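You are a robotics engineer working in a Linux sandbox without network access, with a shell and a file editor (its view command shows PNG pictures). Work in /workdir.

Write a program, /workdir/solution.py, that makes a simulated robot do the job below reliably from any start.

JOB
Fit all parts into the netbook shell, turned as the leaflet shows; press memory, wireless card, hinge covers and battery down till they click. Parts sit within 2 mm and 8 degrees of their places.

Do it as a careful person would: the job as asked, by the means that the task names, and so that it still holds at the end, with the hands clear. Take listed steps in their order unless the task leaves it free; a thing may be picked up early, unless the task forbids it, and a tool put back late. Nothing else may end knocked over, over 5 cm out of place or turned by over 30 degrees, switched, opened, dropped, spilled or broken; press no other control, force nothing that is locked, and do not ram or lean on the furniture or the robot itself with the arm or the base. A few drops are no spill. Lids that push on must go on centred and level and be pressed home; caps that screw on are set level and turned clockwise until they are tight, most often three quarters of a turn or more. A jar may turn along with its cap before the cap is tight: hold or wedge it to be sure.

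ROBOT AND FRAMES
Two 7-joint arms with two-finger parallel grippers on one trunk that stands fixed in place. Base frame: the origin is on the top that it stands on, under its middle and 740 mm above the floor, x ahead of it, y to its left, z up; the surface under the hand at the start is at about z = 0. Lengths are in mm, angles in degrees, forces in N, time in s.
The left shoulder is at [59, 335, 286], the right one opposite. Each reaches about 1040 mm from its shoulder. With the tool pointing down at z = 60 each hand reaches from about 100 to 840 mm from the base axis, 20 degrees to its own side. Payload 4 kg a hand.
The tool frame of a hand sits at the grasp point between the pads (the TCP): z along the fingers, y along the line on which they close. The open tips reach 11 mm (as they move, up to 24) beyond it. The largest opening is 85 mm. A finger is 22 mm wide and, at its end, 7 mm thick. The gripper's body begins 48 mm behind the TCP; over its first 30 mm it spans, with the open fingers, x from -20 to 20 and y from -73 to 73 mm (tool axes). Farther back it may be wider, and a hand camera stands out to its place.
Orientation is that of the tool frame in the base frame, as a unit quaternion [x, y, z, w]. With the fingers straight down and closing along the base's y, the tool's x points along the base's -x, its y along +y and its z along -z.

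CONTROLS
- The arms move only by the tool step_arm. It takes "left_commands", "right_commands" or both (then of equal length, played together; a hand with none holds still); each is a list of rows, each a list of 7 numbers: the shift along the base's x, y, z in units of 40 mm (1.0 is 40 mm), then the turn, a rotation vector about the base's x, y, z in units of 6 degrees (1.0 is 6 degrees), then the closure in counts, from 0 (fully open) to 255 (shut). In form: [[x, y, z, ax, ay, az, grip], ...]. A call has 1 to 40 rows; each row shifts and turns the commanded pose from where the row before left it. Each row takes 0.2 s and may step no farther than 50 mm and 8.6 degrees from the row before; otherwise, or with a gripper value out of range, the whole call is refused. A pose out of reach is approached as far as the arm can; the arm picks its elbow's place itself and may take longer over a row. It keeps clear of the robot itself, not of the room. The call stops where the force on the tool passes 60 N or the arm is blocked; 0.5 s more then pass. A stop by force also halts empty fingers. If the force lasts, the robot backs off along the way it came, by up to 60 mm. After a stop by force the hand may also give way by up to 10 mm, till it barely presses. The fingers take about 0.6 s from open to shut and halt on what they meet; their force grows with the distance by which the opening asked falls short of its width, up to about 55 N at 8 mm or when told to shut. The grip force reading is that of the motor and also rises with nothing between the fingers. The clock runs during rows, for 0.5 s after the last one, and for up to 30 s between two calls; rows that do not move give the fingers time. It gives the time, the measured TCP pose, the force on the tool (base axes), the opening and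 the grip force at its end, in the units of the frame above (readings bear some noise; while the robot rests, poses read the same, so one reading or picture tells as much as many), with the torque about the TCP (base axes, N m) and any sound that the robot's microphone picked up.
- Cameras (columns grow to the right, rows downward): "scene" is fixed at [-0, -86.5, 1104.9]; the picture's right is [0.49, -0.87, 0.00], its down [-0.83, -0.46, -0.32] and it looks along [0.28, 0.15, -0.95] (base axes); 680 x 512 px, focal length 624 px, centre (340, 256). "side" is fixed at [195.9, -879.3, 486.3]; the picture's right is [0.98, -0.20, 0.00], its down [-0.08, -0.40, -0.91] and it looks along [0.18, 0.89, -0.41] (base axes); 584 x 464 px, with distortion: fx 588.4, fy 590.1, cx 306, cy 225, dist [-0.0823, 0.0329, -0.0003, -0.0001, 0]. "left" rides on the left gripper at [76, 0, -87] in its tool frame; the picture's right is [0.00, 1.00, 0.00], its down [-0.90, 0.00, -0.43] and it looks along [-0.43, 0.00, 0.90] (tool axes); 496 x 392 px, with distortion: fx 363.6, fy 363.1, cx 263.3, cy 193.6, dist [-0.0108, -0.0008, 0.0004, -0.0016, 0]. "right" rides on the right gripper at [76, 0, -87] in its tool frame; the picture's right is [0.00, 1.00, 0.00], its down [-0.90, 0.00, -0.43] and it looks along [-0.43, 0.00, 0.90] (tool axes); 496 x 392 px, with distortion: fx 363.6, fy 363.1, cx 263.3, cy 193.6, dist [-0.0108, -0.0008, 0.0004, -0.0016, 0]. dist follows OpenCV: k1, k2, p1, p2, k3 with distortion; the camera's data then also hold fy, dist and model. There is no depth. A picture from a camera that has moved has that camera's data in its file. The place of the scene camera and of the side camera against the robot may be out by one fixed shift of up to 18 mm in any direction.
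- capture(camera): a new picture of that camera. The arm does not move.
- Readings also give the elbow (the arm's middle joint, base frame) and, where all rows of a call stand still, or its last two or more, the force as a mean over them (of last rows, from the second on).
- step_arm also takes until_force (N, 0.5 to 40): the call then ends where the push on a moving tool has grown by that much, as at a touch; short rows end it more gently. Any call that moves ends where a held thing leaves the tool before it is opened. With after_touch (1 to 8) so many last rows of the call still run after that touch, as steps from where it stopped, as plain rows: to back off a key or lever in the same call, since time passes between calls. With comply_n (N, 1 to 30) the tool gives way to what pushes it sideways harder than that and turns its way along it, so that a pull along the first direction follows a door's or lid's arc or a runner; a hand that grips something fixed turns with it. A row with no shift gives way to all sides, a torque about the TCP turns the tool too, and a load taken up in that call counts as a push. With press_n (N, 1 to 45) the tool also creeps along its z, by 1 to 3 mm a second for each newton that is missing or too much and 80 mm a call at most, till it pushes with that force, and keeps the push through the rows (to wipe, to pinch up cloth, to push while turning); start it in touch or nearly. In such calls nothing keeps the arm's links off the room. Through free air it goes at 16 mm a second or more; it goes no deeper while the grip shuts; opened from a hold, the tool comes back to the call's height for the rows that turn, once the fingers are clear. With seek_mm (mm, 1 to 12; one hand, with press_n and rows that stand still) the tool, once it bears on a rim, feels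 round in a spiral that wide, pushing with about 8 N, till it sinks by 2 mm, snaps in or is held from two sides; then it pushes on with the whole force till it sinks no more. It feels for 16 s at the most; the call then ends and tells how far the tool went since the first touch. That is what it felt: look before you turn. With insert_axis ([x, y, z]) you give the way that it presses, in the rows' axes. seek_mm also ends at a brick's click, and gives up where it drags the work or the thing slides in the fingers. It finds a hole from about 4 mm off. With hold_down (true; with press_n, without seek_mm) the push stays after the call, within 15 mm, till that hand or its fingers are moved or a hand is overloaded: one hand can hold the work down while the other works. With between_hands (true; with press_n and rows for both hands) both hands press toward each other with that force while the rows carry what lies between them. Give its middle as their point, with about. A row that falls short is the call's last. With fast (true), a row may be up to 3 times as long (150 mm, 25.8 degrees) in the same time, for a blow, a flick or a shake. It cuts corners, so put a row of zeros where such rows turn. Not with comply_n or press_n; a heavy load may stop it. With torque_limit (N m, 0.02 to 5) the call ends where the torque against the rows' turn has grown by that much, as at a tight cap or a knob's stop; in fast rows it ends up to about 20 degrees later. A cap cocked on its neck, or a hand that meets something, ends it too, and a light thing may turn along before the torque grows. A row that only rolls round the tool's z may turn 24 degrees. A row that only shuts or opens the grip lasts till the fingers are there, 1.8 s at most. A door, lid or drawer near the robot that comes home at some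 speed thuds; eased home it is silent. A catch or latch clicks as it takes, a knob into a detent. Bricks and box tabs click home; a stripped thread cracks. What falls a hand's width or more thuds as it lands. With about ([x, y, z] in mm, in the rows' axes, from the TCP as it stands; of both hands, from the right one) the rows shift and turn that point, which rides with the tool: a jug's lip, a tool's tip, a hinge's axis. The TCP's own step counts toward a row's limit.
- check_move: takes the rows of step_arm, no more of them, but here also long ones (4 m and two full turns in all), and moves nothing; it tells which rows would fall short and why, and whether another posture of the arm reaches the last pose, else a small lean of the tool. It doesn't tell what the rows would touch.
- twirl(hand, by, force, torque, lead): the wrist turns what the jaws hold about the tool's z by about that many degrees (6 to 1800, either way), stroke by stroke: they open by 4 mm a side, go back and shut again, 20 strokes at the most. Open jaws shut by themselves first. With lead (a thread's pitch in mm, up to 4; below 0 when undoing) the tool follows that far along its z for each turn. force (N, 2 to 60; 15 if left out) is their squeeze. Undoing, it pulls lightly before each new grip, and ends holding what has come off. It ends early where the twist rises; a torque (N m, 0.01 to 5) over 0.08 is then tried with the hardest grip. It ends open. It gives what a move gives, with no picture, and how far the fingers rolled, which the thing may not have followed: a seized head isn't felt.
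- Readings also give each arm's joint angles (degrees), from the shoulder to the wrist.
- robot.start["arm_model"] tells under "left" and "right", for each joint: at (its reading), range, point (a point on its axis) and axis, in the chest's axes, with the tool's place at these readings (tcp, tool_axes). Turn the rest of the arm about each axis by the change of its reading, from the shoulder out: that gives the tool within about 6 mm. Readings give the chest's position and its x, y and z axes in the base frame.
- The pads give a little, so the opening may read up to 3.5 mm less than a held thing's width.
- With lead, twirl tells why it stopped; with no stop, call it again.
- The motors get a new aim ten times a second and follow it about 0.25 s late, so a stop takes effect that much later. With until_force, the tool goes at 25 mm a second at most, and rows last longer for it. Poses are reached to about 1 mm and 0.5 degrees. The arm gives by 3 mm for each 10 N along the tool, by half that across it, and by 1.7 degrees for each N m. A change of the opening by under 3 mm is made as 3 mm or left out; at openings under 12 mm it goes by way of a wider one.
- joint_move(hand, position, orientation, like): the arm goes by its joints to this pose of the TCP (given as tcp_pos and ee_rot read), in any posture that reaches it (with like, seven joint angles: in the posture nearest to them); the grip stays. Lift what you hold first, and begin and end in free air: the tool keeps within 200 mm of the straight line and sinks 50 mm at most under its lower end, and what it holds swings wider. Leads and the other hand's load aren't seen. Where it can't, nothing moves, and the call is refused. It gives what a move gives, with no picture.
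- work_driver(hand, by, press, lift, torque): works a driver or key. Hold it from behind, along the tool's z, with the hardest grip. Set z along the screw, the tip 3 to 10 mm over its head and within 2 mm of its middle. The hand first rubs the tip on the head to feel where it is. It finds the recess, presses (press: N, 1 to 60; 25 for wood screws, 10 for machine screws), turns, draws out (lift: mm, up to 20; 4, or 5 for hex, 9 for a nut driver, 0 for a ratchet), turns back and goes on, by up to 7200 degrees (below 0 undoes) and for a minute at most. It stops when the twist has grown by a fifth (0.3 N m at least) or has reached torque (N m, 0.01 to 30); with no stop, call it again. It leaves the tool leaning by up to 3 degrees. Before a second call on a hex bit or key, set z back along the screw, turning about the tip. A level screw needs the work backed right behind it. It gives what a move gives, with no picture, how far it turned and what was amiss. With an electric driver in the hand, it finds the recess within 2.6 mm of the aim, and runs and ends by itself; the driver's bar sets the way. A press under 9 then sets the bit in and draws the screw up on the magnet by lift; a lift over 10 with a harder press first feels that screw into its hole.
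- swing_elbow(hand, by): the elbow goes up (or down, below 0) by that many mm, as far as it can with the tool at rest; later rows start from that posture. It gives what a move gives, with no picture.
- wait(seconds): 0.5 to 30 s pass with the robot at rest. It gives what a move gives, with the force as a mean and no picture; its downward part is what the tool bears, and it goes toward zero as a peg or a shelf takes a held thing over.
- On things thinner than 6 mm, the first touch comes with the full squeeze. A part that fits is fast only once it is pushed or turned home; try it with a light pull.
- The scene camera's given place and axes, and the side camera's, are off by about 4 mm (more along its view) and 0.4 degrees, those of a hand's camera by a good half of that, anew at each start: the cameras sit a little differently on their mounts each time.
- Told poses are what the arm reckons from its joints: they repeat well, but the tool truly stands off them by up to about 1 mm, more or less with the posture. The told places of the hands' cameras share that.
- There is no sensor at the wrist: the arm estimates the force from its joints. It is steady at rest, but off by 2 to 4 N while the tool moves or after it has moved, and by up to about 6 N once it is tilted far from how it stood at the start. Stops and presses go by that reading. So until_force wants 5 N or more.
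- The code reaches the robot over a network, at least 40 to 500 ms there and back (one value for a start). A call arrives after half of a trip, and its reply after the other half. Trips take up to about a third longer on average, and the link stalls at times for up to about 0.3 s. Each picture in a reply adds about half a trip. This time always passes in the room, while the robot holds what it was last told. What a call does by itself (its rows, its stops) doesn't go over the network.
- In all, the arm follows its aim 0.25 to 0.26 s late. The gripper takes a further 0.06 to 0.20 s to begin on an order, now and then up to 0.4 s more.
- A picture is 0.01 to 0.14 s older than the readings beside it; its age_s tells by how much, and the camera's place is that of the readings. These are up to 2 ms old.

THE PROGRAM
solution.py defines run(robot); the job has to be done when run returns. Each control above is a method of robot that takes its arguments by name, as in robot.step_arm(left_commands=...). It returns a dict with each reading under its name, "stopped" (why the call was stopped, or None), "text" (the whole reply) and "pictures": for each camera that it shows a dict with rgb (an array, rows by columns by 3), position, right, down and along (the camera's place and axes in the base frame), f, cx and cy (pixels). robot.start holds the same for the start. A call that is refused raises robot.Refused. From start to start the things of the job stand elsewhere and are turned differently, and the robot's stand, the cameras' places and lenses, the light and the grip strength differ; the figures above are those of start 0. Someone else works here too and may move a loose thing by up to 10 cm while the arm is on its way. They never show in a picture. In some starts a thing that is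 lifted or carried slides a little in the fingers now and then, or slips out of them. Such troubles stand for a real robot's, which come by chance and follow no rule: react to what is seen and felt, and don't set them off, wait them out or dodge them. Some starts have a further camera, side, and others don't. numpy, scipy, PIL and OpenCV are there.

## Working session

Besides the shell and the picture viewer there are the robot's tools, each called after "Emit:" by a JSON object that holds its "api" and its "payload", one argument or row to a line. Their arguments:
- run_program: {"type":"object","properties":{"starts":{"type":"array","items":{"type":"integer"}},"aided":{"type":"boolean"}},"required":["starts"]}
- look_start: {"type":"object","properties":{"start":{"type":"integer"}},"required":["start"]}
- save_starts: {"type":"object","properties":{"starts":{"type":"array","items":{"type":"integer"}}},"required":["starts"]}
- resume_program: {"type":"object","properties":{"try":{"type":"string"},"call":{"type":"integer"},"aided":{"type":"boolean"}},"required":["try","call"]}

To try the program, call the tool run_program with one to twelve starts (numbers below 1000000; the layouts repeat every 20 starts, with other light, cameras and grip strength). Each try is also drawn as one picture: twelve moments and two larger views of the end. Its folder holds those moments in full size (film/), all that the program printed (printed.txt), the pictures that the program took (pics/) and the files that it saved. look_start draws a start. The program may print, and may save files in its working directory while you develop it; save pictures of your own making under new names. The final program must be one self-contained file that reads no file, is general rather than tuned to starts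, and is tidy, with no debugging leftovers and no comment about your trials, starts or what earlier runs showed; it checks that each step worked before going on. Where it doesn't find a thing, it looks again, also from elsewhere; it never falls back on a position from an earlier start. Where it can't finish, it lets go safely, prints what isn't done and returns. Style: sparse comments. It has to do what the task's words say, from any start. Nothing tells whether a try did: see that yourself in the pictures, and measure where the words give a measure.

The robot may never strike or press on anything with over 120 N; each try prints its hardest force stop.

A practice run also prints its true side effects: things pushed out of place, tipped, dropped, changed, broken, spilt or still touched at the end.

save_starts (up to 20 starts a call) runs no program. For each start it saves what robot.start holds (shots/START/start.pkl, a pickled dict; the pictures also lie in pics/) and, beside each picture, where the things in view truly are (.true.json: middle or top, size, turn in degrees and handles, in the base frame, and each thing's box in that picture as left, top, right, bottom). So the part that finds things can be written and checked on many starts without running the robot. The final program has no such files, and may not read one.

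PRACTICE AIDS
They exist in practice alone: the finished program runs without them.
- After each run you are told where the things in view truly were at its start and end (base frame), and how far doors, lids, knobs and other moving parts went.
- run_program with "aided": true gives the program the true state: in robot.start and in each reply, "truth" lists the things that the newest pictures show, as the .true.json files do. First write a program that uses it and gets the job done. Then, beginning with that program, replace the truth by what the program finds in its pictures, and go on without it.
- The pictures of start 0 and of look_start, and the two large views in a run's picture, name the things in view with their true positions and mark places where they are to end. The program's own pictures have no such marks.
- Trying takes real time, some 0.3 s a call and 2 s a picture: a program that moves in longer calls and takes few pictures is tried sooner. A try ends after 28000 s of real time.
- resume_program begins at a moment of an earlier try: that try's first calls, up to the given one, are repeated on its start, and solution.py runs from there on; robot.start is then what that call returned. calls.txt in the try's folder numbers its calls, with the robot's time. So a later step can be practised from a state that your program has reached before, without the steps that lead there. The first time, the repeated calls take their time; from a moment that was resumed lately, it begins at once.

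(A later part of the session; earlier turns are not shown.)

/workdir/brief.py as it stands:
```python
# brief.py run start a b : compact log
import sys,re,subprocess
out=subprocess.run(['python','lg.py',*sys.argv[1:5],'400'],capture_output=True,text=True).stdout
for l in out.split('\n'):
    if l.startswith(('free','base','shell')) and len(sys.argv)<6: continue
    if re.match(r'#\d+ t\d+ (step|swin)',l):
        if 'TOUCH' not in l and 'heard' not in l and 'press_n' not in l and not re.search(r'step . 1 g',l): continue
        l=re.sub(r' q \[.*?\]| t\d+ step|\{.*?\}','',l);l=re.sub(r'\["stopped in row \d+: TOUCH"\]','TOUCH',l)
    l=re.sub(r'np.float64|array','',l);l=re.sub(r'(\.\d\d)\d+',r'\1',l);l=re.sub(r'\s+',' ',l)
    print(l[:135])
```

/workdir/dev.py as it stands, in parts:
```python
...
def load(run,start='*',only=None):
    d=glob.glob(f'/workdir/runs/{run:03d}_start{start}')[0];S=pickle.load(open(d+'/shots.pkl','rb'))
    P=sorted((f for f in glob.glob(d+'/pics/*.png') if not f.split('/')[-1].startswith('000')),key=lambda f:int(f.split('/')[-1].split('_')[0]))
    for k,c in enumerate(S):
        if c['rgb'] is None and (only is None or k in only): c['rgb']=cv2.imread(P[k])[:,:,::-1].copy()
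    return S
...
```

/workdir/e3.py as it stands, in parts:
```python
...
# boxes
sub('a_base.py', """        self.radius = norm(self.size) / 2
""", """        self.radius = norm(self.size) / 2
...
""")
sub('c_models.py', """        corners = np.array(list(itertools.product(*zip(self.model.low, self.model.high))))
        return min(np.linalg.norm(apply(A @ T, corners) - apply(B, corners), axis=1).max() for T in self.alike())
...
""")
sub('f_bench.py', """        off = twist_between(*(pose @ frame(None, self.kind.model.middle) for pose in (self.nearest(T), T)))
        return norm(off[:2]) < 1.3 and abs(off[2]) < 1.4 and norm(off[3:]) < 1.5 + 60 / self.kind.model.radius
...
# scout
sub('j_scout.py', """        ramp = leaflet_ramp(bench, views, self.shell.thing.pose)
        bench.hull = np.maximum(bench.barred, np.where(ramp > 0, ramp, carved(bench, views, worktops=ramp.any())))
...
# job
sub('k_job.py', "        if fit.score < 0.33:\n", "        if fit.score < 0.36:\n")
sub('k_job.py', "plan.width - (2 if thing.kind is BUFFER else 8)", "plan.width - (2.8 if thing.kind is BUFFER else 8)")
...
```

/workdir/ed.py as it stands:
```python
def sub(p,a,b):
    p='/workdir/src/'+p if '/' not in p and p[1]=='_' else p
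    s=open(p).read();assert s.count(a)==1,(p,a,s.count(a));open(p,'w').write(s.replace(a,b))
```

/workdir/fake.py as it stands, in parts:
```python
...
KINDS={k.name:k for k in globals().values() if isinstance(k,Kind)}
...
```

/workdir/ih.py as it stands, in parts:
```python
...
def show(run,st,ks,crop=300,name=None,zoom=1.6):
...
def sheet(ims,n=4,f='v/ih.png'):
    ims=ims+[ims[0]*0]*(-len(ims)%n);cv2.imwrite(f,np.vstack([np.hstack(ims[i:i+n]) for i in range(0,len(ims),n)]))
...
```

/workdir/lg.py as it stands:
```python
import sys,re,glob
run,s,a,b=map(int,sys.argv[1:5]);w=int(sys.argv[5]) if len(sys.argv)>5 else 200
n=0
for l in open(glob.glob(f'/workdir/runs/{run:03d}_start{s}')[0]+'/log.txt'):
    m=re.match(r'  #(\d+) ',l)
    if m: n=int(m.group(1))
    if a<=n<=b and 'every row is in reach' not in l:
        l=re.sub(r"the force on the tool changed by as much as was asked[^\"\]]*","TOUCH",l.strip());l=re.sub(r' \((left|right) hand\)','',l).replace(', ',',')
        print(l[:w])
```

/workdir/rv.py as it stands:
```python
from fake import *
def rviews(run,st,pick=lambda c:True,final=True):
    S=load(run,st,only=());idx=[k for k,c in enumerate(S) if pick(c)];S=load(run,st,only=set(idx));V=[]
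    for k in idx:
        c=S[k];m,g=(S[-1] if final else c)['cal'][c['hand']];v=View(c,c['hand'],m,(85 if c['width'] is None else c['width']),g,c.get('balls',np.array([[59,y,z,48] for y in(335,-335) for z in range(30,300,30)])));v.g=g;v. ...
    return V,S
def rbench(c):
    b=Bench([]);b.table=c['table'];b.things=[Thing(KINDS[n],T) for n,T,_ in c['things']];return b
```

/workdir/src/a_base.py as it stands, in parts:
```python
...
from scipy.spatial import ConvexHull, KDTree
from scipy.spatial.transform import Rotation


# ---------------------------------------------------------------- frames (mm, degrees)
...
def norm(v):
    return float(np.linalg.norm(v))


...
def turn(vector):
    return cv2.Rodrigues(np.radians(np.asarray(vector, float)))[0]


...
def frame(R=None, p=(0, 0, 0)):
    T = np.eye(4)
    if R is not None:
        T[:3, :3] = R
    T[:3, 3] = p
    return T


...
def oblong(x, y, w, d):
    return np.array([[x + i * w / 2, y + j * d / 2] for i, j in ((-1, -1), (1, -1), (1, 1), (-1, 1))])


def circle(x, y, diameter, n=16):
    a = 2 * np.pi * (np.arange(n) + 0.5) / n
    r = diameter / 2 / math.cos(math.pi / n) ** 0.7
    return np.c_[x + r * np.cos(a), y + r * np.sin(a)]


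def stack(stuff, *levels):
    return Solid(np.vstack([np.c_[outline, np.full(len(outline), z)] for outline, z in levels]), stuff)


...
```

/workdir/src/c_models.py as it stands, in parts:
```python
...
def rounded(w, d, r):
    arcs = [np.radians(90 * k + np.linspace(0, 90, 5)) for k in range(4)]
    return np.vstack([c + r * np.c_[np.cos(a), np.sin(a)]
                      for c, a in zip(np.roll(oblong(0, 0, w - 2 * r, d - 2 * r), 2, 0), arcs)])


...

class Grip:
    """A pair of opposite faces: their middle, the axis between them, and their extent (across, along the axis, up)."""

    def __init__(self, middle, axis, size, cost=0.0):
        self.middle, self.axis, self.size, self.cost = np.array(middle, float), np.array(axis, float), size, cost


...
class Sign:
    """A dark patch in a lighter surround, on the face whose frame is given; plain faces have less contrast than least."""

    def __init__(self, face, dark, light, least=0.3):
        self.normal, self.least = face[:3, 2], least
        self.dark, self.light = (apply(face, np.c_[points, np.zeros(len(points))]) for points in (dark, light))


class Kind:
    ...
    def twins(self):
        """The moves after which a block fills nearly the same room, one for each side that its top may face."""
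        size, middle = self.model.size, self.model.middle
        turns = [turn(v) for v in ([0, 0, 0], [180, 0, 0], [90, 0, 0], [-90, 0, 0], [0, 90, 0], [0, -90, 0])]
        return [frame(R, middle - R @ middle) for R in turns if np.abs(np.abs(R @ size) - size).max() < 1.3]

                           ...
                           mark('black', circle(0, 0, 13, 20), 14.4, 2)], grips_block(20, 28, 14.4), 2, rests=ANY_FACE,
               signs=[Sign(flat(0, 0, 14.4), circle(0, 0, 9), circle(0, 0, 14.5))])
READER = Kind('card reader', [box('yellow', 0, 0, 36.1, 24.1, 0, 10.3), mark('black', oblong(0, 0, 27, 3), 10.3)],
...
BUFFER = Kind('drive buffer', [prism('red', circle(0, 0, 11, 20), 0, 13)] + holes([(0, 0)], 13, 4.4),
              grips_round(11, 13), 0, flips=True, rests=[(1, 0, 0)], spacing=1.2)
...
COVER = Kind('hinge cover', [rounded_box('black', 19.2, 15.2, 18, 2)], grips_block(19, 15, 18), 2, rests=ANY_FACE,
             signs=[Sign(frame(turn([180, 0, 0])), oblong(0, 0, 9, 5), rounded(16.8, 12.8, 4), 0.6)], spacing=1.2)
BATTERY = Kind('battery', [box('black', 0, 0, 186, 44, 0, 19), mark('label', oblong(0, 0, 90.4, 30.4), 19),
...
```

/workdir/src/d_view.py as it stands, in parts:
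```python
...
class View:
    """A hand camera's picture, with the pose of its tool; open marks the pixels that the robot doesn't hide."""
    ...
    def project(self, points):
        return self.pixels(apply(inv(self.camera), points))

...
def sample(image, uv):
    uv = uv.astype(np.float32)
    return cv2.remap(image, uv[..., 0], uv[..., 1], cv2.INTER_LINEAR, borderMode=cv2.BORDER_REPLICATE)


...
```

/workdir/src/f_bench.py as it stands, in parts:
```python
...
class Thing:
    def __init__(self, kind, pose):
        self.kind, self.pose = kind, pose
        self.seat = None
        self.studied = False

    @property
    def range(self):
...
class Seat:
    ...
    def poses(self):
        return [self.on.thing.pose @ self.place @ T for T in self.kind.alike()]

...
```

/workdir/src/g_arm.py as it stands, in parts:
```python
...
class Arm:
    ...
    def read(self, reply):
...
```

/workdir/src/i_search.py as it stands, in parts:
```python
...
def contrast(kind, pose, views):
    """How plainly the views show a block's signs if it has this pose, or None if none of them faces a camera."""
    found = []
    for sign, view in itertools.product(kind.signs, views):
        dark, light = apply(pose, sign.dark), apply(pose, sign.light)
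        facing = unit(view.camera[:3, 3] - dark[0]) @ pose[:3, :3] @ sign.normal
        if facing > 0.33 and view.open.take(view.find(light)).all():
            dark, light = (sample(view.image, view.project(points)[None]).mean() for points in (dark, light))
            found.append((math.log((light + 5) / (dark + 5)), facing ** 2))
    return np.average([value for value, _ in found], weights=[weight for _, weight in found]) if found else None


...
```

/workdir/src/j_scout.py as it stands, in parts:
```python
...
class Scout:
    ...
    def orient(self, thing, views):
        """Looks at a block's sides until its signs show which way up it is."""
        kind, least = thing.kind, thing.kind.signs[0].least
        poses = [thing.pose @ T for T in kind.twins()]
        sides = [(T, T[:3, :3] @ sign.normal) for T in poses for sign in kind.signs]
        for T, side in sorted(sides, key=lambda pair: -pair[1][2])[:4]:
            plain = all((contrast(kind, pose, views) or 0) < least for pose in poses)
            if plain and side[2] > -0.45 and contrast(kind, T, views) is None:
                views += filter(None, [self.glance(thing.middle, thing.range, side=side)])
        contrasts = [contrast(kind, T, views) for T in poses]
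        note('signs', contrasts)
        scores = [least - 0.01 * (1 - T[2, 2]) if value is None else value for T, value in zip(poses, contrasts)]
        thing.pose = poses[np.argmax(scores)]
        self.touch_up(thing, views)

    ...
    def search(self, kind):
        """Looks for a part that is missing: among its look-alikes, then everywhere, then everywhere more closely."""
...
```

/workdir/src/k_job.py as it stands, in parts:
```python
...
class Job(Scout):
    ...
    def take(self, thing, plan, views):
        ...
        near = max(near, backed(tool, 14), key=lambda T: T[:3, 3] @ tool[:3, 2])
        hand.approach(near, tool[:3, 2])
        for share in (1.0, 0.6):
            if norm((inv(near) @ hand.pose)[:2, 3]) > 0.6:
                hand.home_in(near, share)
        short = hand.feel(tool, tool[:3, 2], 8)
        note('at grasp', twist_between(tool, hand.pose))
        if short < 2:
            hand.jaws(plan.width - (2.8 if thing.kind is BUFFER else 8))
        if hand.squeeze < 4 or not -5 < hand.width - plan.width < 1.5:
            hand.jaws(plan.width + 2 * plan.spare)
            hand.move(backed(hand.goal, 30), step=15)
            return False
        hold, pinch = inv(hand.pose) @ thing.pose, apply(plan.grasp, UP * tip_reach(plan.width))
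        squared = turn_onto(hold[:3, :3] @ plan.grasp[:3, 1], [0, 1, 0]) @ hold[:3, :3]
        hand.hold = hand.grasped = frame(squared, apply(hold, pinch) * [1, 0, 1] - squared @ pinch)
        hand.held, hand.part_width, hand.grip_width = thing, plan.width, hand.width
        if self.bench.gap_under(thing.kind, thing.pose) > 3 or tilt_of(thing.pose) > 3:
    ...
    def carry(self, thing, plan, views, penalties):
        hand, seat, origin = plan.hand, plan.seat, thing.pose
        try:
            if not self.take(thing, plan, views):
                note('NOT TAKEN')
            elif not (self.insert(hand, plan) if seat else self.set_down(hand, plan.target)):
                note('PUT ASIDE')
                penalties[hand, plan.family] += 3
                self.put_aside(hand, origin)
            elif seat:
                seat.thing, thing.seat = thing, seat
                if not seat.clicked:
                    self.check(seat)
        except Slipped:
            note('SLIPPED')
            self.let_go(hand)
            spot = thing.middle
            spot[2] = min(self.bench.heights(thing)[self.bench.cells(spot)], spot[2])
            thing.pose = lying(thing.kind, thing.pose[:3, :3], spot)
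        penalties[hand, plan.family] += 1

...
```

```bash
cd /workdir && export OMP_NUM_THREADS=1 OPENBLAS_NUM_THREADS=1; python3 - <<'EOF'
from ed import sub
sub('c_models.py', """def stack(stuff""" if False else """class Grip:""", """class Grip:""")
sub('a_base.py', """def circle(x, y""", """def sides(w, d, margin):
    \"\"\"Points along the four sides of an oblong, moved inward by margin and kept away from its corners.\"\"\"
    s = np.linspace(-1, 1, 6)
    return np.vstack([np.c_[s * (w / 2 - 4.6), np.full(6, k * (d / 2 - margin))] for k in (-1, 1)]
                     + [np.c_[np.full(6, k * (w / 2 - margin)), s * (d / 2 - 4.6)] for k in (-1, 1)])


def circle(x, y""")
sub('c_models.py', "Sign(frame(turn([180, 0, 0])), oblong(0, 0, 9, 5), rounded(16.8, 12.8, 4), 0.6)", "Sign(frame(turn([180, 0, 0])), sides(19.2, 15.2, 3.6), sides(19.2, 15.2, 2), 0.235)")
sub('c_models.py', '"""A dark patch in a lighter surround, on the face whose frame is given; plain faces have less contrast than least."""', '"""Pairs of a dark and a light point, on the face whose frame is given; plain faces have less contrast than least."""')
sub('i_search.py', """            dark, light = (sample(view.image, view.project(points)[None]).mean() for points in (dark, light))
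            found.append((math.log((light + 5) / (dark + 5)), facing ** 2))
""", """            dark, light = (sample(view.image, view.project(points)[None])[0].mean(-1) for points in (dark, light))
            found.append((trim_mean(np.log((light + 5) / (dark + 5)), 0.25), facing ** 2))
""")
sub('a_base.py', "from scipy.spatial.transform import Rotation\n", "from scipy.spatial.transform import Rotation\nfrom scipy.stats import trim_mean\n")
sub('f_bench.py', "        self.studied = False\n", "        self.studied = False\n        self.refused = False\n")
sub('j_scout.py', """        scores = [least - 0.01 * (1 - T[2, 2]) if value is None else value for T, value in zip(poses, contrasts)]
        thing.pose = poses[np.argmax(scores)]
""", """        unseen = -1 if thing.refused else least
        scores = [unseen - 0.01 * (1 - T[2, 2]) if value is None else value for T, value in zip(poses, contrasts)]
        thing.pose, thing.refused = poses[np.argmax(scores)], False
""")
sub('j_scout.py', '''"""Looks at a block's sides until its signs show which way up it is."""''', '''"""Looks at a block's sides until its signs show which way up it is. If all are plain, the sign is
        taken to be underneath, unless the seat has just refused it that way up."""''')
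sub('k_job.py', """                penalties[hand, plan.family] += 3
""", """                penalties[hand, plan.family] += 3
                thing.refused = bool(seat)
""")
EOF
cat > c5.py <<'EOF'
# contrasts of all blocks at their inspections
from rv import *
out=collections.defaultdict(list)
for d in sorted(glob.glob('runs/01[456]_start*'))[int(sys.argv[1])::2]:
    run,st=int(d[5:8]),int(d.split('start')[1]);S=load(run,st,only=());groups=[]
    for k,c in enumerate(S):
        if c['tag'].startswith('inspect') and KINDS[c['tag'][8:]].signs:
            if groups and groups[-1][-1]==k-1 and S[k-1]['tag']==c['tag']: groups[-1].append(k)
            else: groups.append([k])
    S=load(run,st,only={k for g in groups for k in g})
    for g in groups:
        if g[-1]+1>=len(S) or S[g[-1]+1]['tag'] not in('pregrasp','own view'): continue
        name=S[g[0]]['tag'][8:];kind=KINDS[name]
        V=[View(S[k],S[k]['hand'],S[k]['cal'][S[k]['hand']][0],S[k]['width'],S[k]['cal'][S[k]['hand']][1]) for k in g]
        Ts=[T for n,T,s in S[g[-1]+1]['things'] if n==name and not s]
        if not Ts: continue
        T=min(Ts,key=lambda T:norm(V[0].project(T[:3,3])-V[0].c));cs=[contrast(kind,T@tw,V) for tw in kind.twins()]
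        out[name].append((np.nan if cs[0] is None else cs[0],max([c for c in cs[1:] if c is not None]+[-9]),run,st,g[0]))
for n,v in out.items():
    v=np.array(v);print(n,len(v),'own',np.sort(v[:,0])[:8],'others',np.sort(v[:,1])[-14:])
EOF
python3 c5.py 0 > v/o1.txt & python3 c5.py 1; wait; cat v/o1.txt
```

```text
speaker 35 own [0.2  0.39 0.43 0.58 0.64 0.66 0.66 0.69] others [-9.   -9.   -9.   -9.   -9.   -9.   -9.   -9.   -9.   -9.   -9.   -0.03 -0.02 -0.01]
card reader 15 own [0.72 0.73 0.74 0.75 0.75 0.76 0.77 0.77] others [-9. -9. -9. -9. -9. -9. -9. -9. -9. -9. -9. -9. -9. -9.]
charging inlet 18 own [0.41 0.45 0.46 0.47 0.5  0.51 0.53 0.53] others [-0.02 -0.01 -0.01 -0.01 -0.01 -0.01 -0.   -0.    0.    0.01  0.03  0.04  0.25  0.3 ]
hinge cover 34 own [0.65 0.69 1.14  nan  nan  nan  nan  nan] others [0.13 0.13 0.13 0.13 0.13 0.14 0.14 0.15 0.15 0.15 0.15 0.15 0.16 0.2 ]
speaker 31 own [0.64 0.66 0.68 0.71 0.72 0.74 0.75 0.75] others [-9. -9. -9. -9. -9. -9. -9. -9. -9. -9. -9. -9. -9. -9.]
card reader 15 own [0.75 0.76 0.77 0.77 0.78 0.79 0.79 0.8 ] others [-9. -9. -9. -9. -9. -9. -9. -9. -9. -9. -9. -9. -9. -9.]
charging inlet 14 own [0.36 0.4  0.43 0.49 0.54 0.57 0.57 0.58] others [-0.06 -0.05 -0.04 -0.04 -0.03 -0.03 -0.02 -0.01 -0.    0.    0.01  0.02  0.03  0.11]
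hinge cover 44 own [0.39 0.43 0.56 0.67 0.7  0.9   nan  nan] others [0.15 0.15 0.17 0.2  0.21 0.26 0.27 0.28 0.28 0.29 0.3  0.32 0.33 0.39]
```

```bash
cd /workdir && python3 brief.py 16 32 95 330 | grep -v -E "pic .* (inspect|near|own)|^(off|in hand|touch up)|g2.. " | cut -c1-170 | head -80
```

```text
seen speaker [92.05 0.01 7.48] c0.59 e0.76 s0.02 q1.32 3
not speaker [19.36 28.65 44.48] c0.81 e0.19 s0.58 q-0.11 3
not speaker [ 1.61 28.64 34.01] c0.83 e0.20 s0.64 q-0.12 3
study speaker 3 ('speaker',([92.18,-0.58, 7.68]),0,'c0.71 e0.75 q1.46')
signs [(0.64),None]
PLAN speaker None
study speaker 3 ('speaker',([91.9 ,-0.85, 9.08]),0,'c0.75 e0.60 q1.34')
signs [(0.64),None]
PLAN speaker None
study speaker 3 ('speaker',([68.65,52.38, 7.81]),0,'c0.67 e0.81 q1.48')
signs [(0.81),None]
PLAN speaker ('right',99,(10.5),28,4.0,0.0,([207.5 ,147.5 , 7.81]),([-15.73, 0. , 27.14]),34,34)
#150 pic 41 right pregrasp
at grasp [-0.35 -0.34 -0.32 0.23 -0.05 -0.08]
#153 r 1 g196 [82.8,59.9,28.1] F [1.2,1.7,0.2] w 28.1 47.7
#154 r 1 g196 [82.8,59.9,28.1] F [1.3,1.6,0.2] w 28.1 47.9
#158 pic 42 right set down
#160 r 6 g196 [221.0,138.3,36.1] F [1.0,0.5,0.5] w 28.1 48.0 TOUCH
#162 r 1 g196 [221.1,138.3,36.1] F [0.9,0.3,2.2] w 28.1 47.7
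#163 r 1 g161 [221.1,138.2,35.6] F [0.9,1.1,-0.4] w 31.6 0.0
#164 r 1 g161 [221.1,138.3,35.6] F [1.0,1.1,-0.5] w 31.6 0.1
study speaker 3 ('speaker',([207.3 ,146.9 , 16.14]),0,'c0.80 e0.73 q1.53')
signs [(0.82),None]
PLAN speaker ('right',96,(1.2),28,4.0,0.0,'seat',([ 0. , 0. ,30.87]),0,0)
#180 pic 46 right pregrasp
at grasp [ 0.39 0.52 0.28 0.02 0.15 -0.06]
#186 r 1 g196 [207.0,147.4,39.4] F [-0.9,-0.6,-0.2] w 28.1 48.0
#187 r 1 g196 [207.0,147.4,39.4] F [-1.1,-0.6,-0.2] w 28.1 48.2
#191 pic 47 right carry
#193 pic 48 right hover
#195 pic 49 right hover
down 0.63 [0.15 1.09 0.63] [-0.6 -0.1 1.9]
#197 r 1 g196 [281.9,115.4,42.5] F [-0.4,-0.3,2.5] w 28.1 48.3
#198 r 1 g161 [282.0,115.2,41.3] F [-0.1,0.3,-0.3] w 31.6 0.1
#199 r 1 g161 [282.0,115.2,41.4] F [-0.2,0.3,-0.3] w 31.6 0.0
#203 pic 50 right check speaker
#206 pic 51 right check speaker
sits speaker s0.72 n280 [ 0.79 -0.15 0.44 0.01 -0.34 -0.06]
==== FILL speaker
study speaker 3 ('speaker',([92.01,-0.51, 7.96]),0,'c0.77 e0.68 q1.43')
signs [(0.66),None]
PLAN speaker None
study speaker 3 ('speaker',([91.69,-1.2 , 9.3 ]),0,'c0.76 e0.62 q1.36')
signs [(0.63),None]
PLAN speaker ('left',3,(9.4),20,4.0,0.0,([ 222.5 ,-197.5 , 7.81]),([ 0. ,-20.54, 27.14]),34,34)
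#243 pic 61 left pregrasp
at grasp [-0.47 -0.78 -0.21 -0.02 0.04 0.33]
#254 pic 62 left set down
#258 l 1 g185 [203.3,-198.2,35.3] F [0.2,-0.6,-0.7] w 23.6 0.1
#259 l 1 g185 [203.2,-198.4,35.7] F [0.1,-0.4,-0.7] w 23.6 0.0
study speaker 3 ('speaker',([ 223.36,-198.53, 17.35]),0,'c0.70 e0.61 q1.31')
signs [(0.69),None]
PLAN speaker ('left',0,(1.0),20,4.0,0.0,'seat',([ 0. , 0. ,31.32]),0,0)
#274 pic 66 left pregrasp
at grasp [ 0.08 -0.1 -0.53 -0.1 0.1 -0.07]
#284 pic 67 left carry
#286 pic 68 left hover
#288 pic 69 left hover
#290 pic 70 left hover
#292 pic 71 left hover
#294 pic 72 left hover
#296 pic 73 left hover
down 0.63 [-0.12 -0.8 0.64] [-0.7 0.5 2. ]
#299 l 1 g185 [281.4,-114.2,44.2] F [-0.4,0.0,-0.9] w 23.6 0.0
#300 l 1 g185 [281.4,-114.2,44.2] F [-0.5,0.1,-0.9] w 23.6 0.1
#304 pic 74 left check speaker
#307 pic 75 left check speaker
sits speaker s0.64 n275 [ 0.75 0.15 0.98 1.18 -1.14 -0.32]
==== FILL card reader
study card reader 3 ('card reader',([ 356.86,-169.76, 14.68]),0,'c0.83 e0.64 q1.46')
signs [(0.79),None]
PLAN card reader ('left',32,(1.8),36,4.0,0.0,'seat',([ 0. , 0. ,26.52]),0,0)
#321 pic 79 left pregrasp
at grasp [-0.17 -0.22 0.3 0.03 0.09 0.02]
#325 l 1 g172 [357.1,-169.6,35.4] F [-1.2,-0.9,-1.9] w 36.0 48.4
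#326 l 1 g172 [357.1,-169.6,35.4] F [-1.3,-1.0,-1.9] w 36.0 48.1
```

```bash
cd /workdir && export OMP_NUM_THREADS=1 OPENBLAS_NUM_THREADS=1; cat >> c5.py <<'EOF'
for n,v in out.items():
    for r in v:
        if (n=='speaker' and r[0]<.5) or (n=='charging inlet' and (r[1]>.1 or r[0]<.4)): print(n,np.array(r))
EOF
python3 c5.py 0 | tail -n +5 > v/o1.txt & python3 c5.py 1 | tail -n +5; wait; cat v/o1.txt; python3 brief.py 16 29 240 330 | cut -c1-150
```

```text
speaker [ 0.39 -0.02 15.    3.   40.  ]
speaker [ 0.2  -0.03 16.   23.   31.  ]
speaker [ 0.43 -9.   16.   23.   37.  ]
charging inlet [ 0.41  0.25 15.    3.   89.  ]
charging inlet [ 0.46  0.3  16.   23.   87.  ]
charging inlet [  0.54   0.11  15.    13.   165.  ]
charging inlet [ 0.36  0.02 16.   39.   72.  ]
#242 pic 61 right inspect port board
#245 pic 62 right inspect port board
#248 pic 63 right inspect port board
study port board 3 ('port board',([ 529.3 ,-250.18, 12.92]),15,'c0.65 e0.51 q1.11')
PLAN port board ('right',94,(8.0),28,4.0,0.0,'seat',([ 3.87, 0. ,28.94]),11,23)
#253 pic 64 right pregrasp
touch up port board s0.52 n979 [ 0.01 -0.07 0.1 0.01 0.01 -0.06]
touch up port board s0.53 n244 [ 1.06 -0.1 -0.63 -0.02 0.04 0.05]
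at grasp [ 0.29 0.04 -0.23 -0.08 -0.07 -0.19]
#257 r 1 g196 [540.2,-249.5,33.3] F [-0.4,-1.7,-1.7] w 28.1 56.3
#258 r 1 g196 [540.2,-249.5,33.3] F [-0.4,-1.8,-1.7] w 28.1 56.3
#263 pic 65 right carry
in hand s0.69 n186 [ 0.48 0.05 0.22 0. 0.5 -0.07]
#265 pic 66 right hover
in hand s0.71 n186 [ 0.44 0.05 0.22 -0.03 0.42 -0.06]
off [ 0.03 0.29 -0.59] [0.24 0.37 0.68]
#267 pic 67 right hover
in hand s0.70 n186 [ 0.44 0.04 0.22 -0.02 0.4 -0.07]
off [ 0.25 -0.12 0.82] [0.27 0.13 1.01]
down -0.55 [-0.17 -0.37 -0.56] [-0.1 -1.5 1.2]
#270 r 1 g196 [379.0,-105.9,41.9] F [0.0,-1.6,1.2] w 28.1 55.3
#271 r 1 g161 [378.9,-106.1,41.1] F [-0.3,-0.2,-1.4] w 32.0 1.4
#272 r 1 g161 [379.0,-106.0,41.1] F [-0.2,-0.4,-1.7] w 32.0 1.1
#276 pic 68 right check port board
#279 pic 69 right check port board
SITS NOT port board s0.23 n496 [ 1.88 -0.84 0.86 -0.44 -2.95 -0.94]
#282 pic 70 right check port board
#285 pic 71 right check port board
SITS NOT port board s0.23 n961 [ 0.4 -0.59 1.6 -0.47 0.06 -1.74]
#288 pic 72 right inspect port board
#291 pic 73 right inspect port board
#294 pic 74 right inspect port board
study port board 3 ('port board',([377.72,-97.14, 24.11]),11,'c0.41 e0.58 q0.82')
PLAN port board ('right',0,(2.8),16,4.0,0.0,'seat',([13. , 0. ,31.11]),11,0)
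#298 pic 75 right pregrasp
touch up port board s0.57 n1085 [ 0.08 0.01 -0.12 0.03 -0.03 -0.02]
touch up port board s0.63 n237 [ 0.05 -0.19 -0.66 0. 0.01 0.12]
at grasp [-0.08 0.15 -0.78 0.19 -0.07 -0.13]
#304 r 1 g232 [377.7,-115.3,46.4] F [-1.0,-1.8,-1.0] w 15.9 45.0
#305 r 1 g232 [377.7,-115.3,46.4] F [-1.0,-1.8,-1.1] w 15.9 45.5
#309 pic 76 right carry
in hand s0.71 n165 [ 0.01 -0.19 -0.13 0.2 0.04 0.35]
#311 pic 77 right hover
in hand s0.65 n166 [-0.01 -0.05 0. 0.09 0.02 0.19]
off [0.22 0.38 0.07] [0.24 0.4 0.14]
#313 pic 78 right hover
in hand s0.66 n165 [ 0.02 -0.05 0.04 0.09 0.02 0.17]
off [ 0.02 -0.22 -0.53] [0.06 0.26 0.64]
down -0.42 [ 0.19 0.31 -0.42] [ 0.4 -0.8 -0.1]
#316 r 1 g232 [379.2,-114.8,45.2] F [0.6,-0.6,0.0] w 15.9 45.5
#317 r 1 g197 [379.2,-115.1,44.3] F [1.3,-1.4,-0.6] w 19.6 0.0
#318 r 1 g197 [379.2,-115.1,44.4] F [1.2,-1.4,-0.5] w 19.6 0.1
#322 pic 79 right check port board
#325 pic 80 right check port board
sits port board s0.66 n456 [-0.04 0.39 0.14 0.91 0.07 -0.09]
==== FILL charging inlet
#328 pic 81 right inspect charging inlet
```

```bash
cd /workdir && python3 - <<'EOF'
from ed import sub
sub('c_models.py', "circle(0, 0, 9), circle(0, 0, 14.5))])", "circle(0, 0, 9), circle(0, 0, 14.5), 0.1)])")
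EOF
python3 brief.py 16 37 380 412 | cut -c1-150 | grep -v "pic"; echo; python3 brief.py 16 11 382 412 | cut -c1-150| grep -v "pic"; python3 st2.py 16 | tail -42
```

```text
touch up drive buffer s0.77 n233 [ 0. 0.01 0.02 0.02 -0. -0.17]
touch up drive buffer s0.80 n57 [-0.03 0.09 -0.12 0.01 0. 0.21]
at grasp [-0.37 -0.98 -0.08 0.13 0.24 0.07]
#385 r 1 g231 [464.1,-354.3,41.6] F [-0.4,0.4,2.1] w 9.3 4.3
#386 r 1 g231 [464.1,-354.3,41.6] F [-0.3,0.5,2.1] w 9.3 3.8
#387 r 1 g199 [464.0,-354.3,41.5] F [-0.4,0.5,1.5] w 19.2 0.0
#388 r 1 g199 [464.1,-354.3,41.5] F [-0.5,0.5,1.6] w 19.2 0.0
NOT TAKEN
study drive buffer 3 ('drive buffer',([ 465.31,-354.19, 14.59]),0,'c0.82 e0.76 q1.58')
PLAN drive buffer ('right',0,(3.7),11,4.0,(2.0),'seat',([ 0. , 0. ,32.8]),0,0)
touch up drive buffer s0.76 n227 [-0.03 0.01 0.1 -0. -0.01 -0.73]
touch up drive buffer s0.80 n54 [-0.11 -0.21 -0.1 -0.01 0.01 0.08]
at grasp [-0.44 -0.01 0.02 0.16 0.21 0.22]
#406 r 1 g231 [464.5,-355.0,41.0] F [-1.8,-0.1,2.3] w 9.0 6.1
#407 r 1 g231 [464.5,-354.9,41.0] F [-1.6,-0.2,2.4] w 9.0 6.3
in hand s0.46 n27 [-0.02 0.04 -0. 0.03 -0.02 0. ]


touch up drive buffer s0.70 n216 [ 0.11 -0.08 -0. 0. 0.03 -0.53]
touch up drive buffer s0.82 n54 [-0.05 -0.03 -0.27 0. 0.01 0.03]
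at grasp [ 0.01 0.02 0.11 0.2 -0.11 -0.57]
#387 r 1 g231 [394.1,-336.3,41.3] F [1.1,1.0,1.5] w 8.9 3.2
#388 r 1 g231 [394.1,-336.3,41.3] F [1.3,0.9,1.4] w 8.9 3.6
#389 r 1 g199 [394.1,-336.3,41.2] F [1.0,1.1,1.4] w 18.8 0.1
#390 r 1 g199 [394.1,-336.3,41.2] F [0.8,1.3,1.4] w 18.8 0.0
NOT TAKEN
study drive buffer 3 ('drive buffer',([ 393.79,-336.85, 14.87]),0,'c0.80 e0.72 q1.52')
PLAN drive buffer ('right',416,(4.5),11,4.0,(2.0),'seat',([ 0. , 0. ,32.8]),0,0)
touch up drive buffer s0.70 n228 [ 0.01 -0.31 0.26 -0. 0.03 -0.56]
touch up drive buffer s0.86 n56 [-0.17 -0.19 -0.22 -0.02 0.01 -0.06]
at grasp [-0.07 -0.28 -0.09 -0.35 0.14 0.2 ]
#408 r 1 g231 [393.9,-336.5,41.5] F [-0.3,0.5,0.7] w 7.6 18.4
#409 r 1 g231 [393.9,-336.5,41.5] F [-0.1,0.4,0.9] w 7.9 18.3

battery         n11 z med 0.27 top 0.9(36) 0.8(23) 0.7(37) 0.5(38) 0.4(7) | xy med 0.55 1.2 0.8 0.8 0.7 0.6 | smin 0.58
3.26 016_start34 204 battery 0.39 0.61 220 219  0.56 0.11 -2.58 0. -0.22 0.  SLID
1.87 016_start34 66 port board 0.54 0.67 207 207 -0.04 -0.74 -2.21 -3.92 0.18 -0.01 SLID
1.84 016_start39 323 hinge cover 0.42 0.70 43 35 -1.27 0.02 -0.3 0. 6.96 -0.04 SLID
1.75 016_start39 283 hinge cover 0.43 0.68 49 51 -0.1 2.02 1.53 4.25 -0. -0.01 SLID
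1.62 016_start37 183 hinge 0.39 0.54 117 115  1.34 0.16 -2.62 0.16 -8.13 -0.11 
1.62 016_start37 182 hinge 0.39 0.54 116 115  1.05 0.17 -2.01 0.16 -8.73 -0.14 
1.60 016_start32 216 hinge 0.38 0.53 114 115 -2.86 0.19 0.94 0.05 17.16 -0.1  
1.59 016_start32 213 hinge 0.38 0.53 113 115 -2.83 0.19 1. 0.05 17.3 -0.09 
1.31 016_start23 81 port board 0.52 0.62 171 171 -0.31 -0.07 -2.75 1.54 -0.09 -0.06 SLID
1.25 016_start39 100 drive buffer 0.42 0.66 27 26  1.1 0.28 0.4 1.62 -5.81 0.03 SLID
1.23 016_start11 121 coin cell 0.59 0.79 38 38 -0.3 -0.37 0.3 0.9 1.59 0.01 
1.22 016_start13 36 speaker 0.76 0.87 124 124  0.17 0.03 -2.38 0. -0.57 -0.03 SLID
1.17 016_start38 182 hinge 0.55 0.66 114 113 -1.83 0.21 -0.91 0.14 5.22 -0.11 
1.17 016_start38 183 hinge 0.56 0.67 114 113 -1.82 0.21 -0.9 0.14 5.21 -0.11 
1.17 016_start11 122 coin cell 0.59 0.78 38 38 -0.28 -0.37 0.33 0.93 1.65 0.01 
1.06 016_start38 86 charging inlet 0.46 0.61 50 50  0.74 0.01 -1.94 -0.02 -0.97 0.01 
0.99 016_start13 47 card reader 0.78 0.87 121 121  0.05 0.21 -1.46 0.03 0.02 -0.09 
0.99 016_start23 127 coin cell 0.64 0.80 38 36 -0.08 -0.03 0.25 4.49 -0.01 -0.01 
0.93 016_start39 160 heat sink 0.56 0.64 134 142 -1.27 -0.87 -1.57 0.27 0.97 -0.08 
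0.92 016_start34 132 memory module 0.69 0.74 335 335  0.13 -0.03 -1.41 -0.01 0.29 -0.18 
0.91 016_start29 202 hinge cover 0.58 0.70 57 49  0.02 2.08 2.46 10.58 -0.02 -0.05 
0.90 016_start11 79 charging inlet 0.57 0.70 48 48  0.88 0.18 -1.01 -0.04 -1.62 -0.14 
0.90 016_start36 115 coin cell 0.72 0.87 36 36 -0.05 0.27 -0.31 3.12 0.01 -0.  
0.90 016_start36 116 coin cell 0.71 0.86 36 36 -0.05 0.28 -0.33 3.09 0.01 -0.01 
0.90 016_start29 127 coin cell 0.67 0.82 36 36  0.12 0.14 0.61 3.41 -0.02 0.  
0.88 016_start13 46 card reader 0.79 0.87 121 121  0.01 0.29 -1.46 0.32 0.03 -0.1  
0.85 016_start38 92 charging inlet 0.47 0.59 50 50  0.52 0.02 -1.74 0. -0.75 -0.03 
0.84 016_start38 131 coin cell 0.71 0.85 36 36 -0.05 -0.05 -0. -0.83 3.04 -0.  
0.80 016_start36 124 wireless card 0.57 0.64 131 130  0.68 -0.11 -0.68 0.04 1.33 -0.33 
0.80 016_start39 184 hinge 0.62 0.69 130 119  0.72 0.82 -0.78 0.04 2.04 -0.11 
0.80 016_start39 133 wireless card 0.46 0.53 129 128  1.56 0.02 -0.46 0.11 -2.87 -0.31 
0.79 016_start11 157 heat sink 0.59 0.66 128 129  1.03 0.42 -1.04 -0.04 -0.77 -0.22 
0.78 016_start29 94 drive buffer 0.29 0.45 24 24  0.44 -0.2 -1.01 -2.25 -3.89 -0.02 
0.78 016_start38 132 coin cell 0.71 0.84 36 36 -0.23 -0.12 -0.2 -0.99 3.67 -0.  
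0.78 016_start29 126 coin cell 0.68 0.81 36 36  0.12 0.14 0.61 3.49 -0.01 0.01 
0.78 016_start39 125 coin cell 0.76 0.89 36 36 -0.14 -0.28 -0.23 -1.74 1.72 0.  
0.78 016_start23 128 coin cell 0.67 0.80 36 36 -0.07 -0.03 0.26 4.46 -0.01 -0.01 
0.78 016_start34 74 charging inlet 0.59 0.70 50 50 -0.78 -0.04 -1.59 -0.03 0.44 -0.14 
0.76 016_start11 167 hinge 0.59 0.66 118 118  0.8 0.64 -0.93 0.12 -1.4 0.02 
0.76 016_start11 168 hinge 0.57 0.64 118 118  0.85 0.64 -1.01 0.12 -1.39 0.07 
0.75 016_start11 68 port board 0.73 0.79 158 157  0.42 -0.4 -0.9 1.2 0.18 0.03 
```

```bash
cd /workdir && python3 - <<'EOF'
import re,glob
for f in sorted(glob.glob('runs/016_start*/log.txt')):
    L=open(f).read().split('\n');out=[];on=False;g=None
    for i,l in enumerate(L):
        if l.startswith('===='): on='buffer' in l
        if not on: continue
        if l.startswith('at grasp'): out.append('|'+' '.join(re.search(r' w (\S+) (\S+)',L[i+2]).groups()) if ' w ' in L[i+2] else '|?')
        if l.startswith(('down','sought')): out.append('d%.1f'%float(l.split()[1]))
        if l.startswith(('sits','SITS')): out.append('z'+l.split('[')[1].split()[2])
    print(f[9:17],*out)
EOF
python3 st2.py 16 | head -20 | cut -c1-150
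```

```text
start11/ |8.9 4.7 d-0.2 z0.16 |8.9 3.6 |7.9 18.3 d1.6 z0.47
start13/ |9.2 7.2 d-0.1 z0.08 |8.9 6.6 d1.5 z-0.15
start21/ |7.5 22.0 d-0.2 z-0.33 |8.0 15.0 d-0.7 z-0.17
start23/ |9.1 7.0 d0.1 z0.02 |7.6 18.9 d1.3 z-0.33
start29/ |8.0 17.5 d0.3 z-0.07 |8.8 6.8 d1.2 z-0.23
start32/ |8.8 4.3 |9.2 5.3 d0.1 z0.05 |8.8 6.5 d1.3 z-0.04
start34/ |9.2 5.0 d-0.0 z0.02 |8.1 22.3 d0.7 z-0.08
start36/ |9.2 4.3 d-0.1 z0.08 |9.2 4.9 d1.2 z0.03
start37/ |9.0 5.2 d0.3 z0.12 |9.3 3.8 |9.0 6.3 d0.8 z-0.1
start38/ |7.1 17.6 d0.2 z0.08 |8.0 14.2 d0.7 z0.06
start39/ |9.4 5.7 d-0.4 z-0.24 |8.8 5.0 |9.1 5.0 |8.0 21.3 d1.0 z0.55
start7/l |9.1 5.3 d-0.2 z0. |8.3 11.9 d0.9 z0.08
speaker         n50 z med 0.39 top 1.6(34) 1.5(11) 1.5(32) 1.3(32) 1.2(11) | xy med 0.56 1.1 1.1 0.9 0.9 0.8 | smin 0.55
card reader     n25 z med 0.42 top 1.1(34) 0.9(32) 0.7(38) 0.7(11) 0.7(29) | xy med 0.31 0.7 0.6 0.6 0.6 0.6 | smin 0.74
flash drive     n25 z med 0.28 top 1.3(11) 0.8(23) 0.7(32) 0.4(11) 0.4(29) | xy med 0.35 0.6 0.5 0.5 0.5 0.5 | smin 0.68
port board      n28 z med 0.36 top 2.1(29) 1.9(11) 1.8(29) 1.4(11) 0.7(39) | xy med 0.55 2.4 1.6 1.2 0.8 0.8 | smin 0.23
charging inlet  n25 z med 0.43 top 1.6(11) 1.3(32) 0.9(7) 0.9(38) 0.9(39) | xy med 0.48 0.9 0.8 0.8 0.8 0.7 | smin 0.45
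drive buffer    n50 z med 0.19 top 0.6(39) 0.5(39) 0.5(39) 0.5(11) 0.4(36) | xy med 0.39 1.4 1.1 0.9 0.9 0.9 | smin 0.64
main board      n12 z med 0.37 top 1.0(39) 0.9(36) 0.5(7) 0.4(37) 0.4(21) | xy med 0.44 1.1 0.6 0.5 0.5 0.5 | smin 0.47
coin cell       n25 z med 0.55 top 1.1(39) 0.9(11) 0.7(32) 0.7(7) 0.7(37) | xy med 0.35 0.7 0.6 0.6 0.6 0.5 | smin 0.75
wireless card   n12 z med 0.47 top 1.0(37) 0.8(7) 0.7(29) 0.6(23) 0.5(36) | xy med 0.37 0.7 0.6 0.5 0.4 0.4 | smin 0.69
memory module   n12 z med 0.33 top 0.5(29) 0.5(11) 0.5(39) 0.4(38) 0.4(13) | xy med 0.50 0.7 0.6 0.6 0.5 0.5 | smin 0.74
fan             n25 z med 0.31 top 1.0(39) 0.8(11) 0.6(13) 0.6(36) 0.5(38) | xy med 0.44 0.9 0.6 0.6 0.5 0.5 | smin 0.45
heat sink       n25 z med 0.60 top 1.5(37) 1.3(36) 1.2(32) 1.2(39) 1.1(36) | xy med 0.58 1.0 1.0 0.9 0.9 0.9 | smin 0.51
hinge           n26 z med 0.53 top 2.5(39) 1.7(39) 1.2(39) 1.1(13) 0.9(39) | xy med 0.56 1.3 1.0 1.0 0.9 0.9 | smin 0.44
hinge cover     n24 z med 0.33 top 0.8(39) 0.6(11) 0.6(13) 0.6(21) 0.5(7) | xy med 0.62 0.9 0.8 0.8 0.8 0.8 | smin 0.55
battery         n11 z med 0.27 top 0.9(36) 0.8(23) 0.7(37) 0.5(38) 0.4(7) | xy med 0.55 1.2 0.8 0.8 0.7 0.6 | smin 0.58
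3.26 016_start34 204 battery 0.39 0.61 220 219  0.56 0.11 -2.58 0. -0.22 0.  SLID
1.87 016_start34 66 port board 0.54 0.67 207 207 -0.04 -0.74 -2.21 -3.92 0.18 -0.01 SLID
1.84 016_start39 323 hinge cover 0.42 0.70 43 35 -1.27 0.02 -0.3 0. 6.96 -0.04 SLID
1.75 016_start39 283 hinge cover 0.43 0.68 49 51 -0.1 2.02 1.53 4.25 -0. -0.01 SLID
1.62 016_start37 183 hinge 0.39 0.54 117 115  1.34 0.16 -2.62 0.16 -8.13 -0.11 
```

```bash
cd /workdir && python3 - <<'EOF'
from ed import sub
sub('k_job.py', "plan.width - (2.8 if thing.kind is BUFFER else 8)", "plan.width - (3.3 if thing.kind is BUFFER else 8)")
sub('k_job.py', "hand.squeeze < 4 or", "hand.squeeze < 3 or")
from ih import *
sheet(show(16,37,[181,182,183,184],zoom=1.3)+show(16,32,[212,213,216,217],zoom=1.3) ,4) if 0 else None
S=load(16,37,only=());print([(k,c['tag']) for k,c in enumerate(S) if c['hold'] and c['hold'][0][0]=='hinge'])
S=load(16,32,only=());print([(k,c['tag']) for k,c in enumerate(S) if c['hold'] and c['hold'][0][0]=='hinge'])
sheet(show(16,37,[173,182,183,185],zoom=1.3)+show(16,32,[213,216,224,225],zoom=1.3) ,4)
EOF
python3 brief.py 16 37 725 775 x| cut -c1-150
```

```text
[(166, 'carry'), (167, 'hover'), (168, 'hover'), (169, 'hover'), (182, 'carry'), (183, 'hover'), (184, 'hover'), (185, 'carry'), (186, 'hover'), (187, 'hover')]
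[(210, 'carry'), (211, 'hover'), (212, 'shell again'), (213, 'carry'), (214, 'hover'), (215, 'shell again'), (216, 'carry'), (217, 'hover'), (224, 'carry'), (225, 'hover'), (226, 'hover'), (227, 'hover')]
#725 pic 176 right near
#728 pic 177 right near
seen hinge [ 531.56 -383.22 16.55] c0.60 e0.37 s0.08 q0.81 3
not hinge [ 616.06 -483.14 7.35] c0.78 e0.19 s0.58 q0.10 3
not hinge [ 568.74 -483.03 7.22] c0.79 e0.19 s0.60 q0.08 3
not hinge [ 568.55 -223.19 12.56] c0.56 e0.15 s0.41 q0.05 3
not hinge [ 569.28 -208.4 13.57] c0.67 e0.30 s0.55 q0.03 3
not hinge [ 608.81 -487.09 13.62] c0.78 e0.08 s0.71 q-0.28 3
#731 pic 178 right inspect hinge
#734 pic 179 right inspect hinge
#737 pic 180 right inspect hinge
study hinge 3 ('hinge',([ 532.94,-382.63, 15.49]),22,'c0.60 e0.37 q0.82')
PLAN hinge ('right',64,(2.8),10,4.0,0.0,'seat',([ 0. , 0. ,32.5]),22,0)
#741 pic 181 right pregrasp
touch up hinge s0.41 n800 [-0.08 0.14 0.43 0.08 -0.02 0.09]
touch up hinge s0.54 n196 [ 0.26 0.15 -0.37 0.28 -0.02 0.56]
at grasp [-0.31 -0.07 0.07 -0.01 -0.2 0.22]
#744 r 1 g250 [540.9,-383.4,36.7] F [0.9,0.8,3.0] w 9.9 30.3
#745 r 1 g250 [540.9,-383.4,36.7] F [1.0,0.8,2.9] w 9.9 29.7
#749 pic 182 right carry
in hand s0.39 n116 [-0.11 -0.01 -0.06 0.04 -0.1 0.1 ]
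free s0.54 n115 [ 1.05 0.17 -2.01 0.16 -8.73 -0.14]
shell s0.57 n700 [-0.06 1.9 -0.42 -0.04 -0.09 -0.18]
#751 pic 183 right hover
in hand s0.39 n117 [-0.73 -0.06 -0.08 -0.02 0.07 0.22]
free s0.54 n115 [ 1.34 0.16 -2.62 0.16 -8.13 -0.11]
shell s0.57 n700 [-0.14 -0.09 -0.13 0.03 -0. 0.02]
off [ 0.34 0.58 -0.17] [0.41 0.7 0.29]
#753 pic 184 right hover
in hand s0.38 n116 [-0.73 -0.09 -0.1 -0.05 0.06 0.25]
free s0.53 n115 [ 1.34 0.15 -2.56 0.12 -8.4 -0.06]
shell s0.54 n700 [ 0.08 0.02 0.02 -0. 0.01 0.04]
off [ 0.17 -0.05 -0.07] [0.22 0.12 0.15]
down 2.62 [0.29 0.81 2.63] [1.3 0.4 9.4]
#758 pic 185 right carry
in hand s0.46 n118 [-0.71 0.13 -0.23 0.05 -0.03 -0.14]
free s0.58 n115 [ 0.55 0.07 -1.01 -0.05 -9.38 0.17]
shell s0.58 n700 [ 0.66 0.1 -0. -0.01 -0. -0.16]
#760 pic 186 right hover
in hand s0.50 n118 [-0.69 0.15 -0.21 0.09 -0.01 -0.28]
free s0.59 n115 [ 0.76 0.06 -1.31 -0.02 -9.16 -0.12]
shell s0.56 n700 [ 0.17 0.02 -0.08 0.01 -0.01 -0.02]
off [-0.55 0.43 -0.32] [0.63 0.48 0.45]
#762 pic 187 right hover
in hand s0.49 n118 [-0.69 0.14 -0.21 0.08 -0.01 -0.24]
free s0.59 n115 [ 1.17 -0. -2.11 -0.02 -8.62 -0.13]
shell s0.55 n700 [ 0.03 -0.29 0.08 -0. 0. -0.02]
off [ 0.3 -0.06 0.11] [0.36 0.13 0.18]
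down 2.51 [0.79 0.52 2.51] [-1.1 -1.2 8.1]
#764 r 3 g250 [462.1,-163.5,42.5] F [7.7,-2.6,5.4] w 9.9 29.4 ['the right tool went since the first touch: [-2.6,1.6,-2.9]']
sought -0.48 [-1.91 2.12 -0.49] [ 7.7 -2.6 5.4]
#765 r 1 g250 [462.1,-163.4,42.5] F [7.7,-2.6,5.4] w 9.9 30.1
#766 r 1 g215 [462.5,-163.9,43.2] F [2.8,0.1,1.5] w 12.8 0.0
#767 r 1 g215 [462.4,-163.9,43.2] F [2.8,0.0,1.6] w 12.8 0.0
#771 pic 188 right check hinge
#774 pic 189 right check hinge
shell s0.51 n1400 [-3.77 -1.42 0.32 -0.01 -0.03 -1.47]
sits hinge s0.58 n397 [-0.25 -0.57 0.17 0.31 0.31 1.88]
==== FILL hinge cover
Traceback (most recent call last):
  File "<stdin>", line 8, in <module>
  File "/workdir/ih.py", line 9, in show
    kind=KINDS[name];ts=[T for n,T,_ in c['things'] if n==name];T=min(ts,key=lambda T:norm(v.project(T[:3,3])-v.c))
         ~~~~~^^^^^^
KeyError: None
```

```bash
cd /workdir && python3 - <<'EOF'
from ih import *
sheet(show(16,37,[166,181,182,185],zoom=1.3,name='hinge')+show(16,32,[209,210,213,217],zoom=1.3,name='hinge') ,4)
EOF
grep -n "pic 209 " runs/016_start32/log.txt; python3 lg.py 16 32 850 900 200 | grep -v -E "step|check " | sed -e 's/np.float64//g' | cut -c1-130 | head -50
```

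```text
1357:  #890 pic 209 left pregrasp
at grasp [-0.6   0.47  0.32 -0.2   0.24  0.  ]
#856 pic 200 right carry
in hand s0.68 n128 [ 0.45  0.15 -0.09 -0.06 -0.18 -0.16]
free s0.69 n128 [ 0.57  0.15 -0.25 -0.06 -0.24 -0.18]
shell s0.64 n700 [ 0.04  0.34 -0.23 -0.04 -0.04 -0.05]
base s0.58 n583 [-0.34  0.2  -0.05  0.01  0.   -0.05]
#858 pic 201 right hover
in hand s0.63 n128 [ 0.41  0.21  0.   -0.04 -0.32 -0.28]
free s0.64 n128 [ 0.53  0.19 -0.12 -0.03 -0.51 -0.31]
shell s0.62 n700 [ 0.2   0.07 -0.    0.02 -0.02  0.01]
base s0.58 n546 [-0.35  0.25 -0.04  0.01 -0.02 -0.08]
off [-0.19 -0.33 -0.26] [0.24 0.36 0.32]
#860 pic 202 right hover
in hand s0.61 n128 [ 0.37  0.2  -0.02 -0.01 -0.2  -0.23]
free s0.60 n128 [ 0.44  0.19 -0.06 -0.01 -0.4  -0.26]
shell s0.62 n700 [ 0.07 -0.1  -0.07  0.02  0.    0.01]
base s0.56 n554 [-0.37  0.27 -0.03  0.01 -0.01 -0.07]
off [0.52 0.34 0.51] [0.57 0.37 0.53]
#862 pic 203 right hover
in hand s0.59 n128 [ 0.4   0.19 -0.04 -0.03 -0.24 -0.28]
free s0.60 n128 [ 0.53  0.18 -0.16 -0.02 -0.47 -0.31]
shell s0.63 n700 [ 0.05 -0.    0.02  0.   -0.01  0.02]
base s0.56 n545 [-0.37  0.28 -0.04  0.01 -0.01 -0.08]
off [0.14 0.26 0.35] [0.16 0.27 0.41]
down -0.9484141138362219 [-0.27 -0.39 -0.95] [ 0.3  0.  -0.1]
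shell s0.48 n1400 [-0.62 -0.13 -0.07  0.02  0.08  0.01]
base s0.50 n1400 [-0.27 -0.21 -0.03 -0.    0.03 -0.  ]
sits heat sink s0.58 n330 [-0.54 -0.09  0.19 -0.42  0.09 -0.01]
==== FILL hinge
#879 pic 206 left inspect hinge
#882 pic 207 left inspect hinge
#885 pic 208 left inspect hinge
study hinge 3 ('hinge',array([ 305.45,-171.22,  18.35]),0,'c0.89 e0.59 q1.48')
PLAN hinge ('left',96,(1.3),10,4.0,0.0,'seat',array([ 0. , 0. ,32.5]),0,0)
#888 t1386 swin l 0 g [307.1,-171.4,70.4] F [0.2,-0.9,-0.9] w 17.2 0.1 q [54,49,-18,79,16,54,90] {'hand': 'left','by': 39.56522449
#890 pic 209 left pregrasp
touch up hinge s0.55 n805 [-0.16 -0.07  0.21 -0.    0.02  0.12]
touch up hinge s0.52 n195 [-0.64 -0.07 -0.66  0.   -0.    0.28]
at grasp [-0.06 -0.8   0.17  0.1   0.06  0.15]
#899 pic 210 left carry
in hand s0.37 n116 [-0.39  0.17 -0.05  0.04  0.08  0.08]
free s0.45 n114 [-3.05  0.1   1.59  0.02 17.    0.1 ]
shell s0.37 n700 [ 0.72 -0.64  0.56 -0.01 -0.04  0.12]
```

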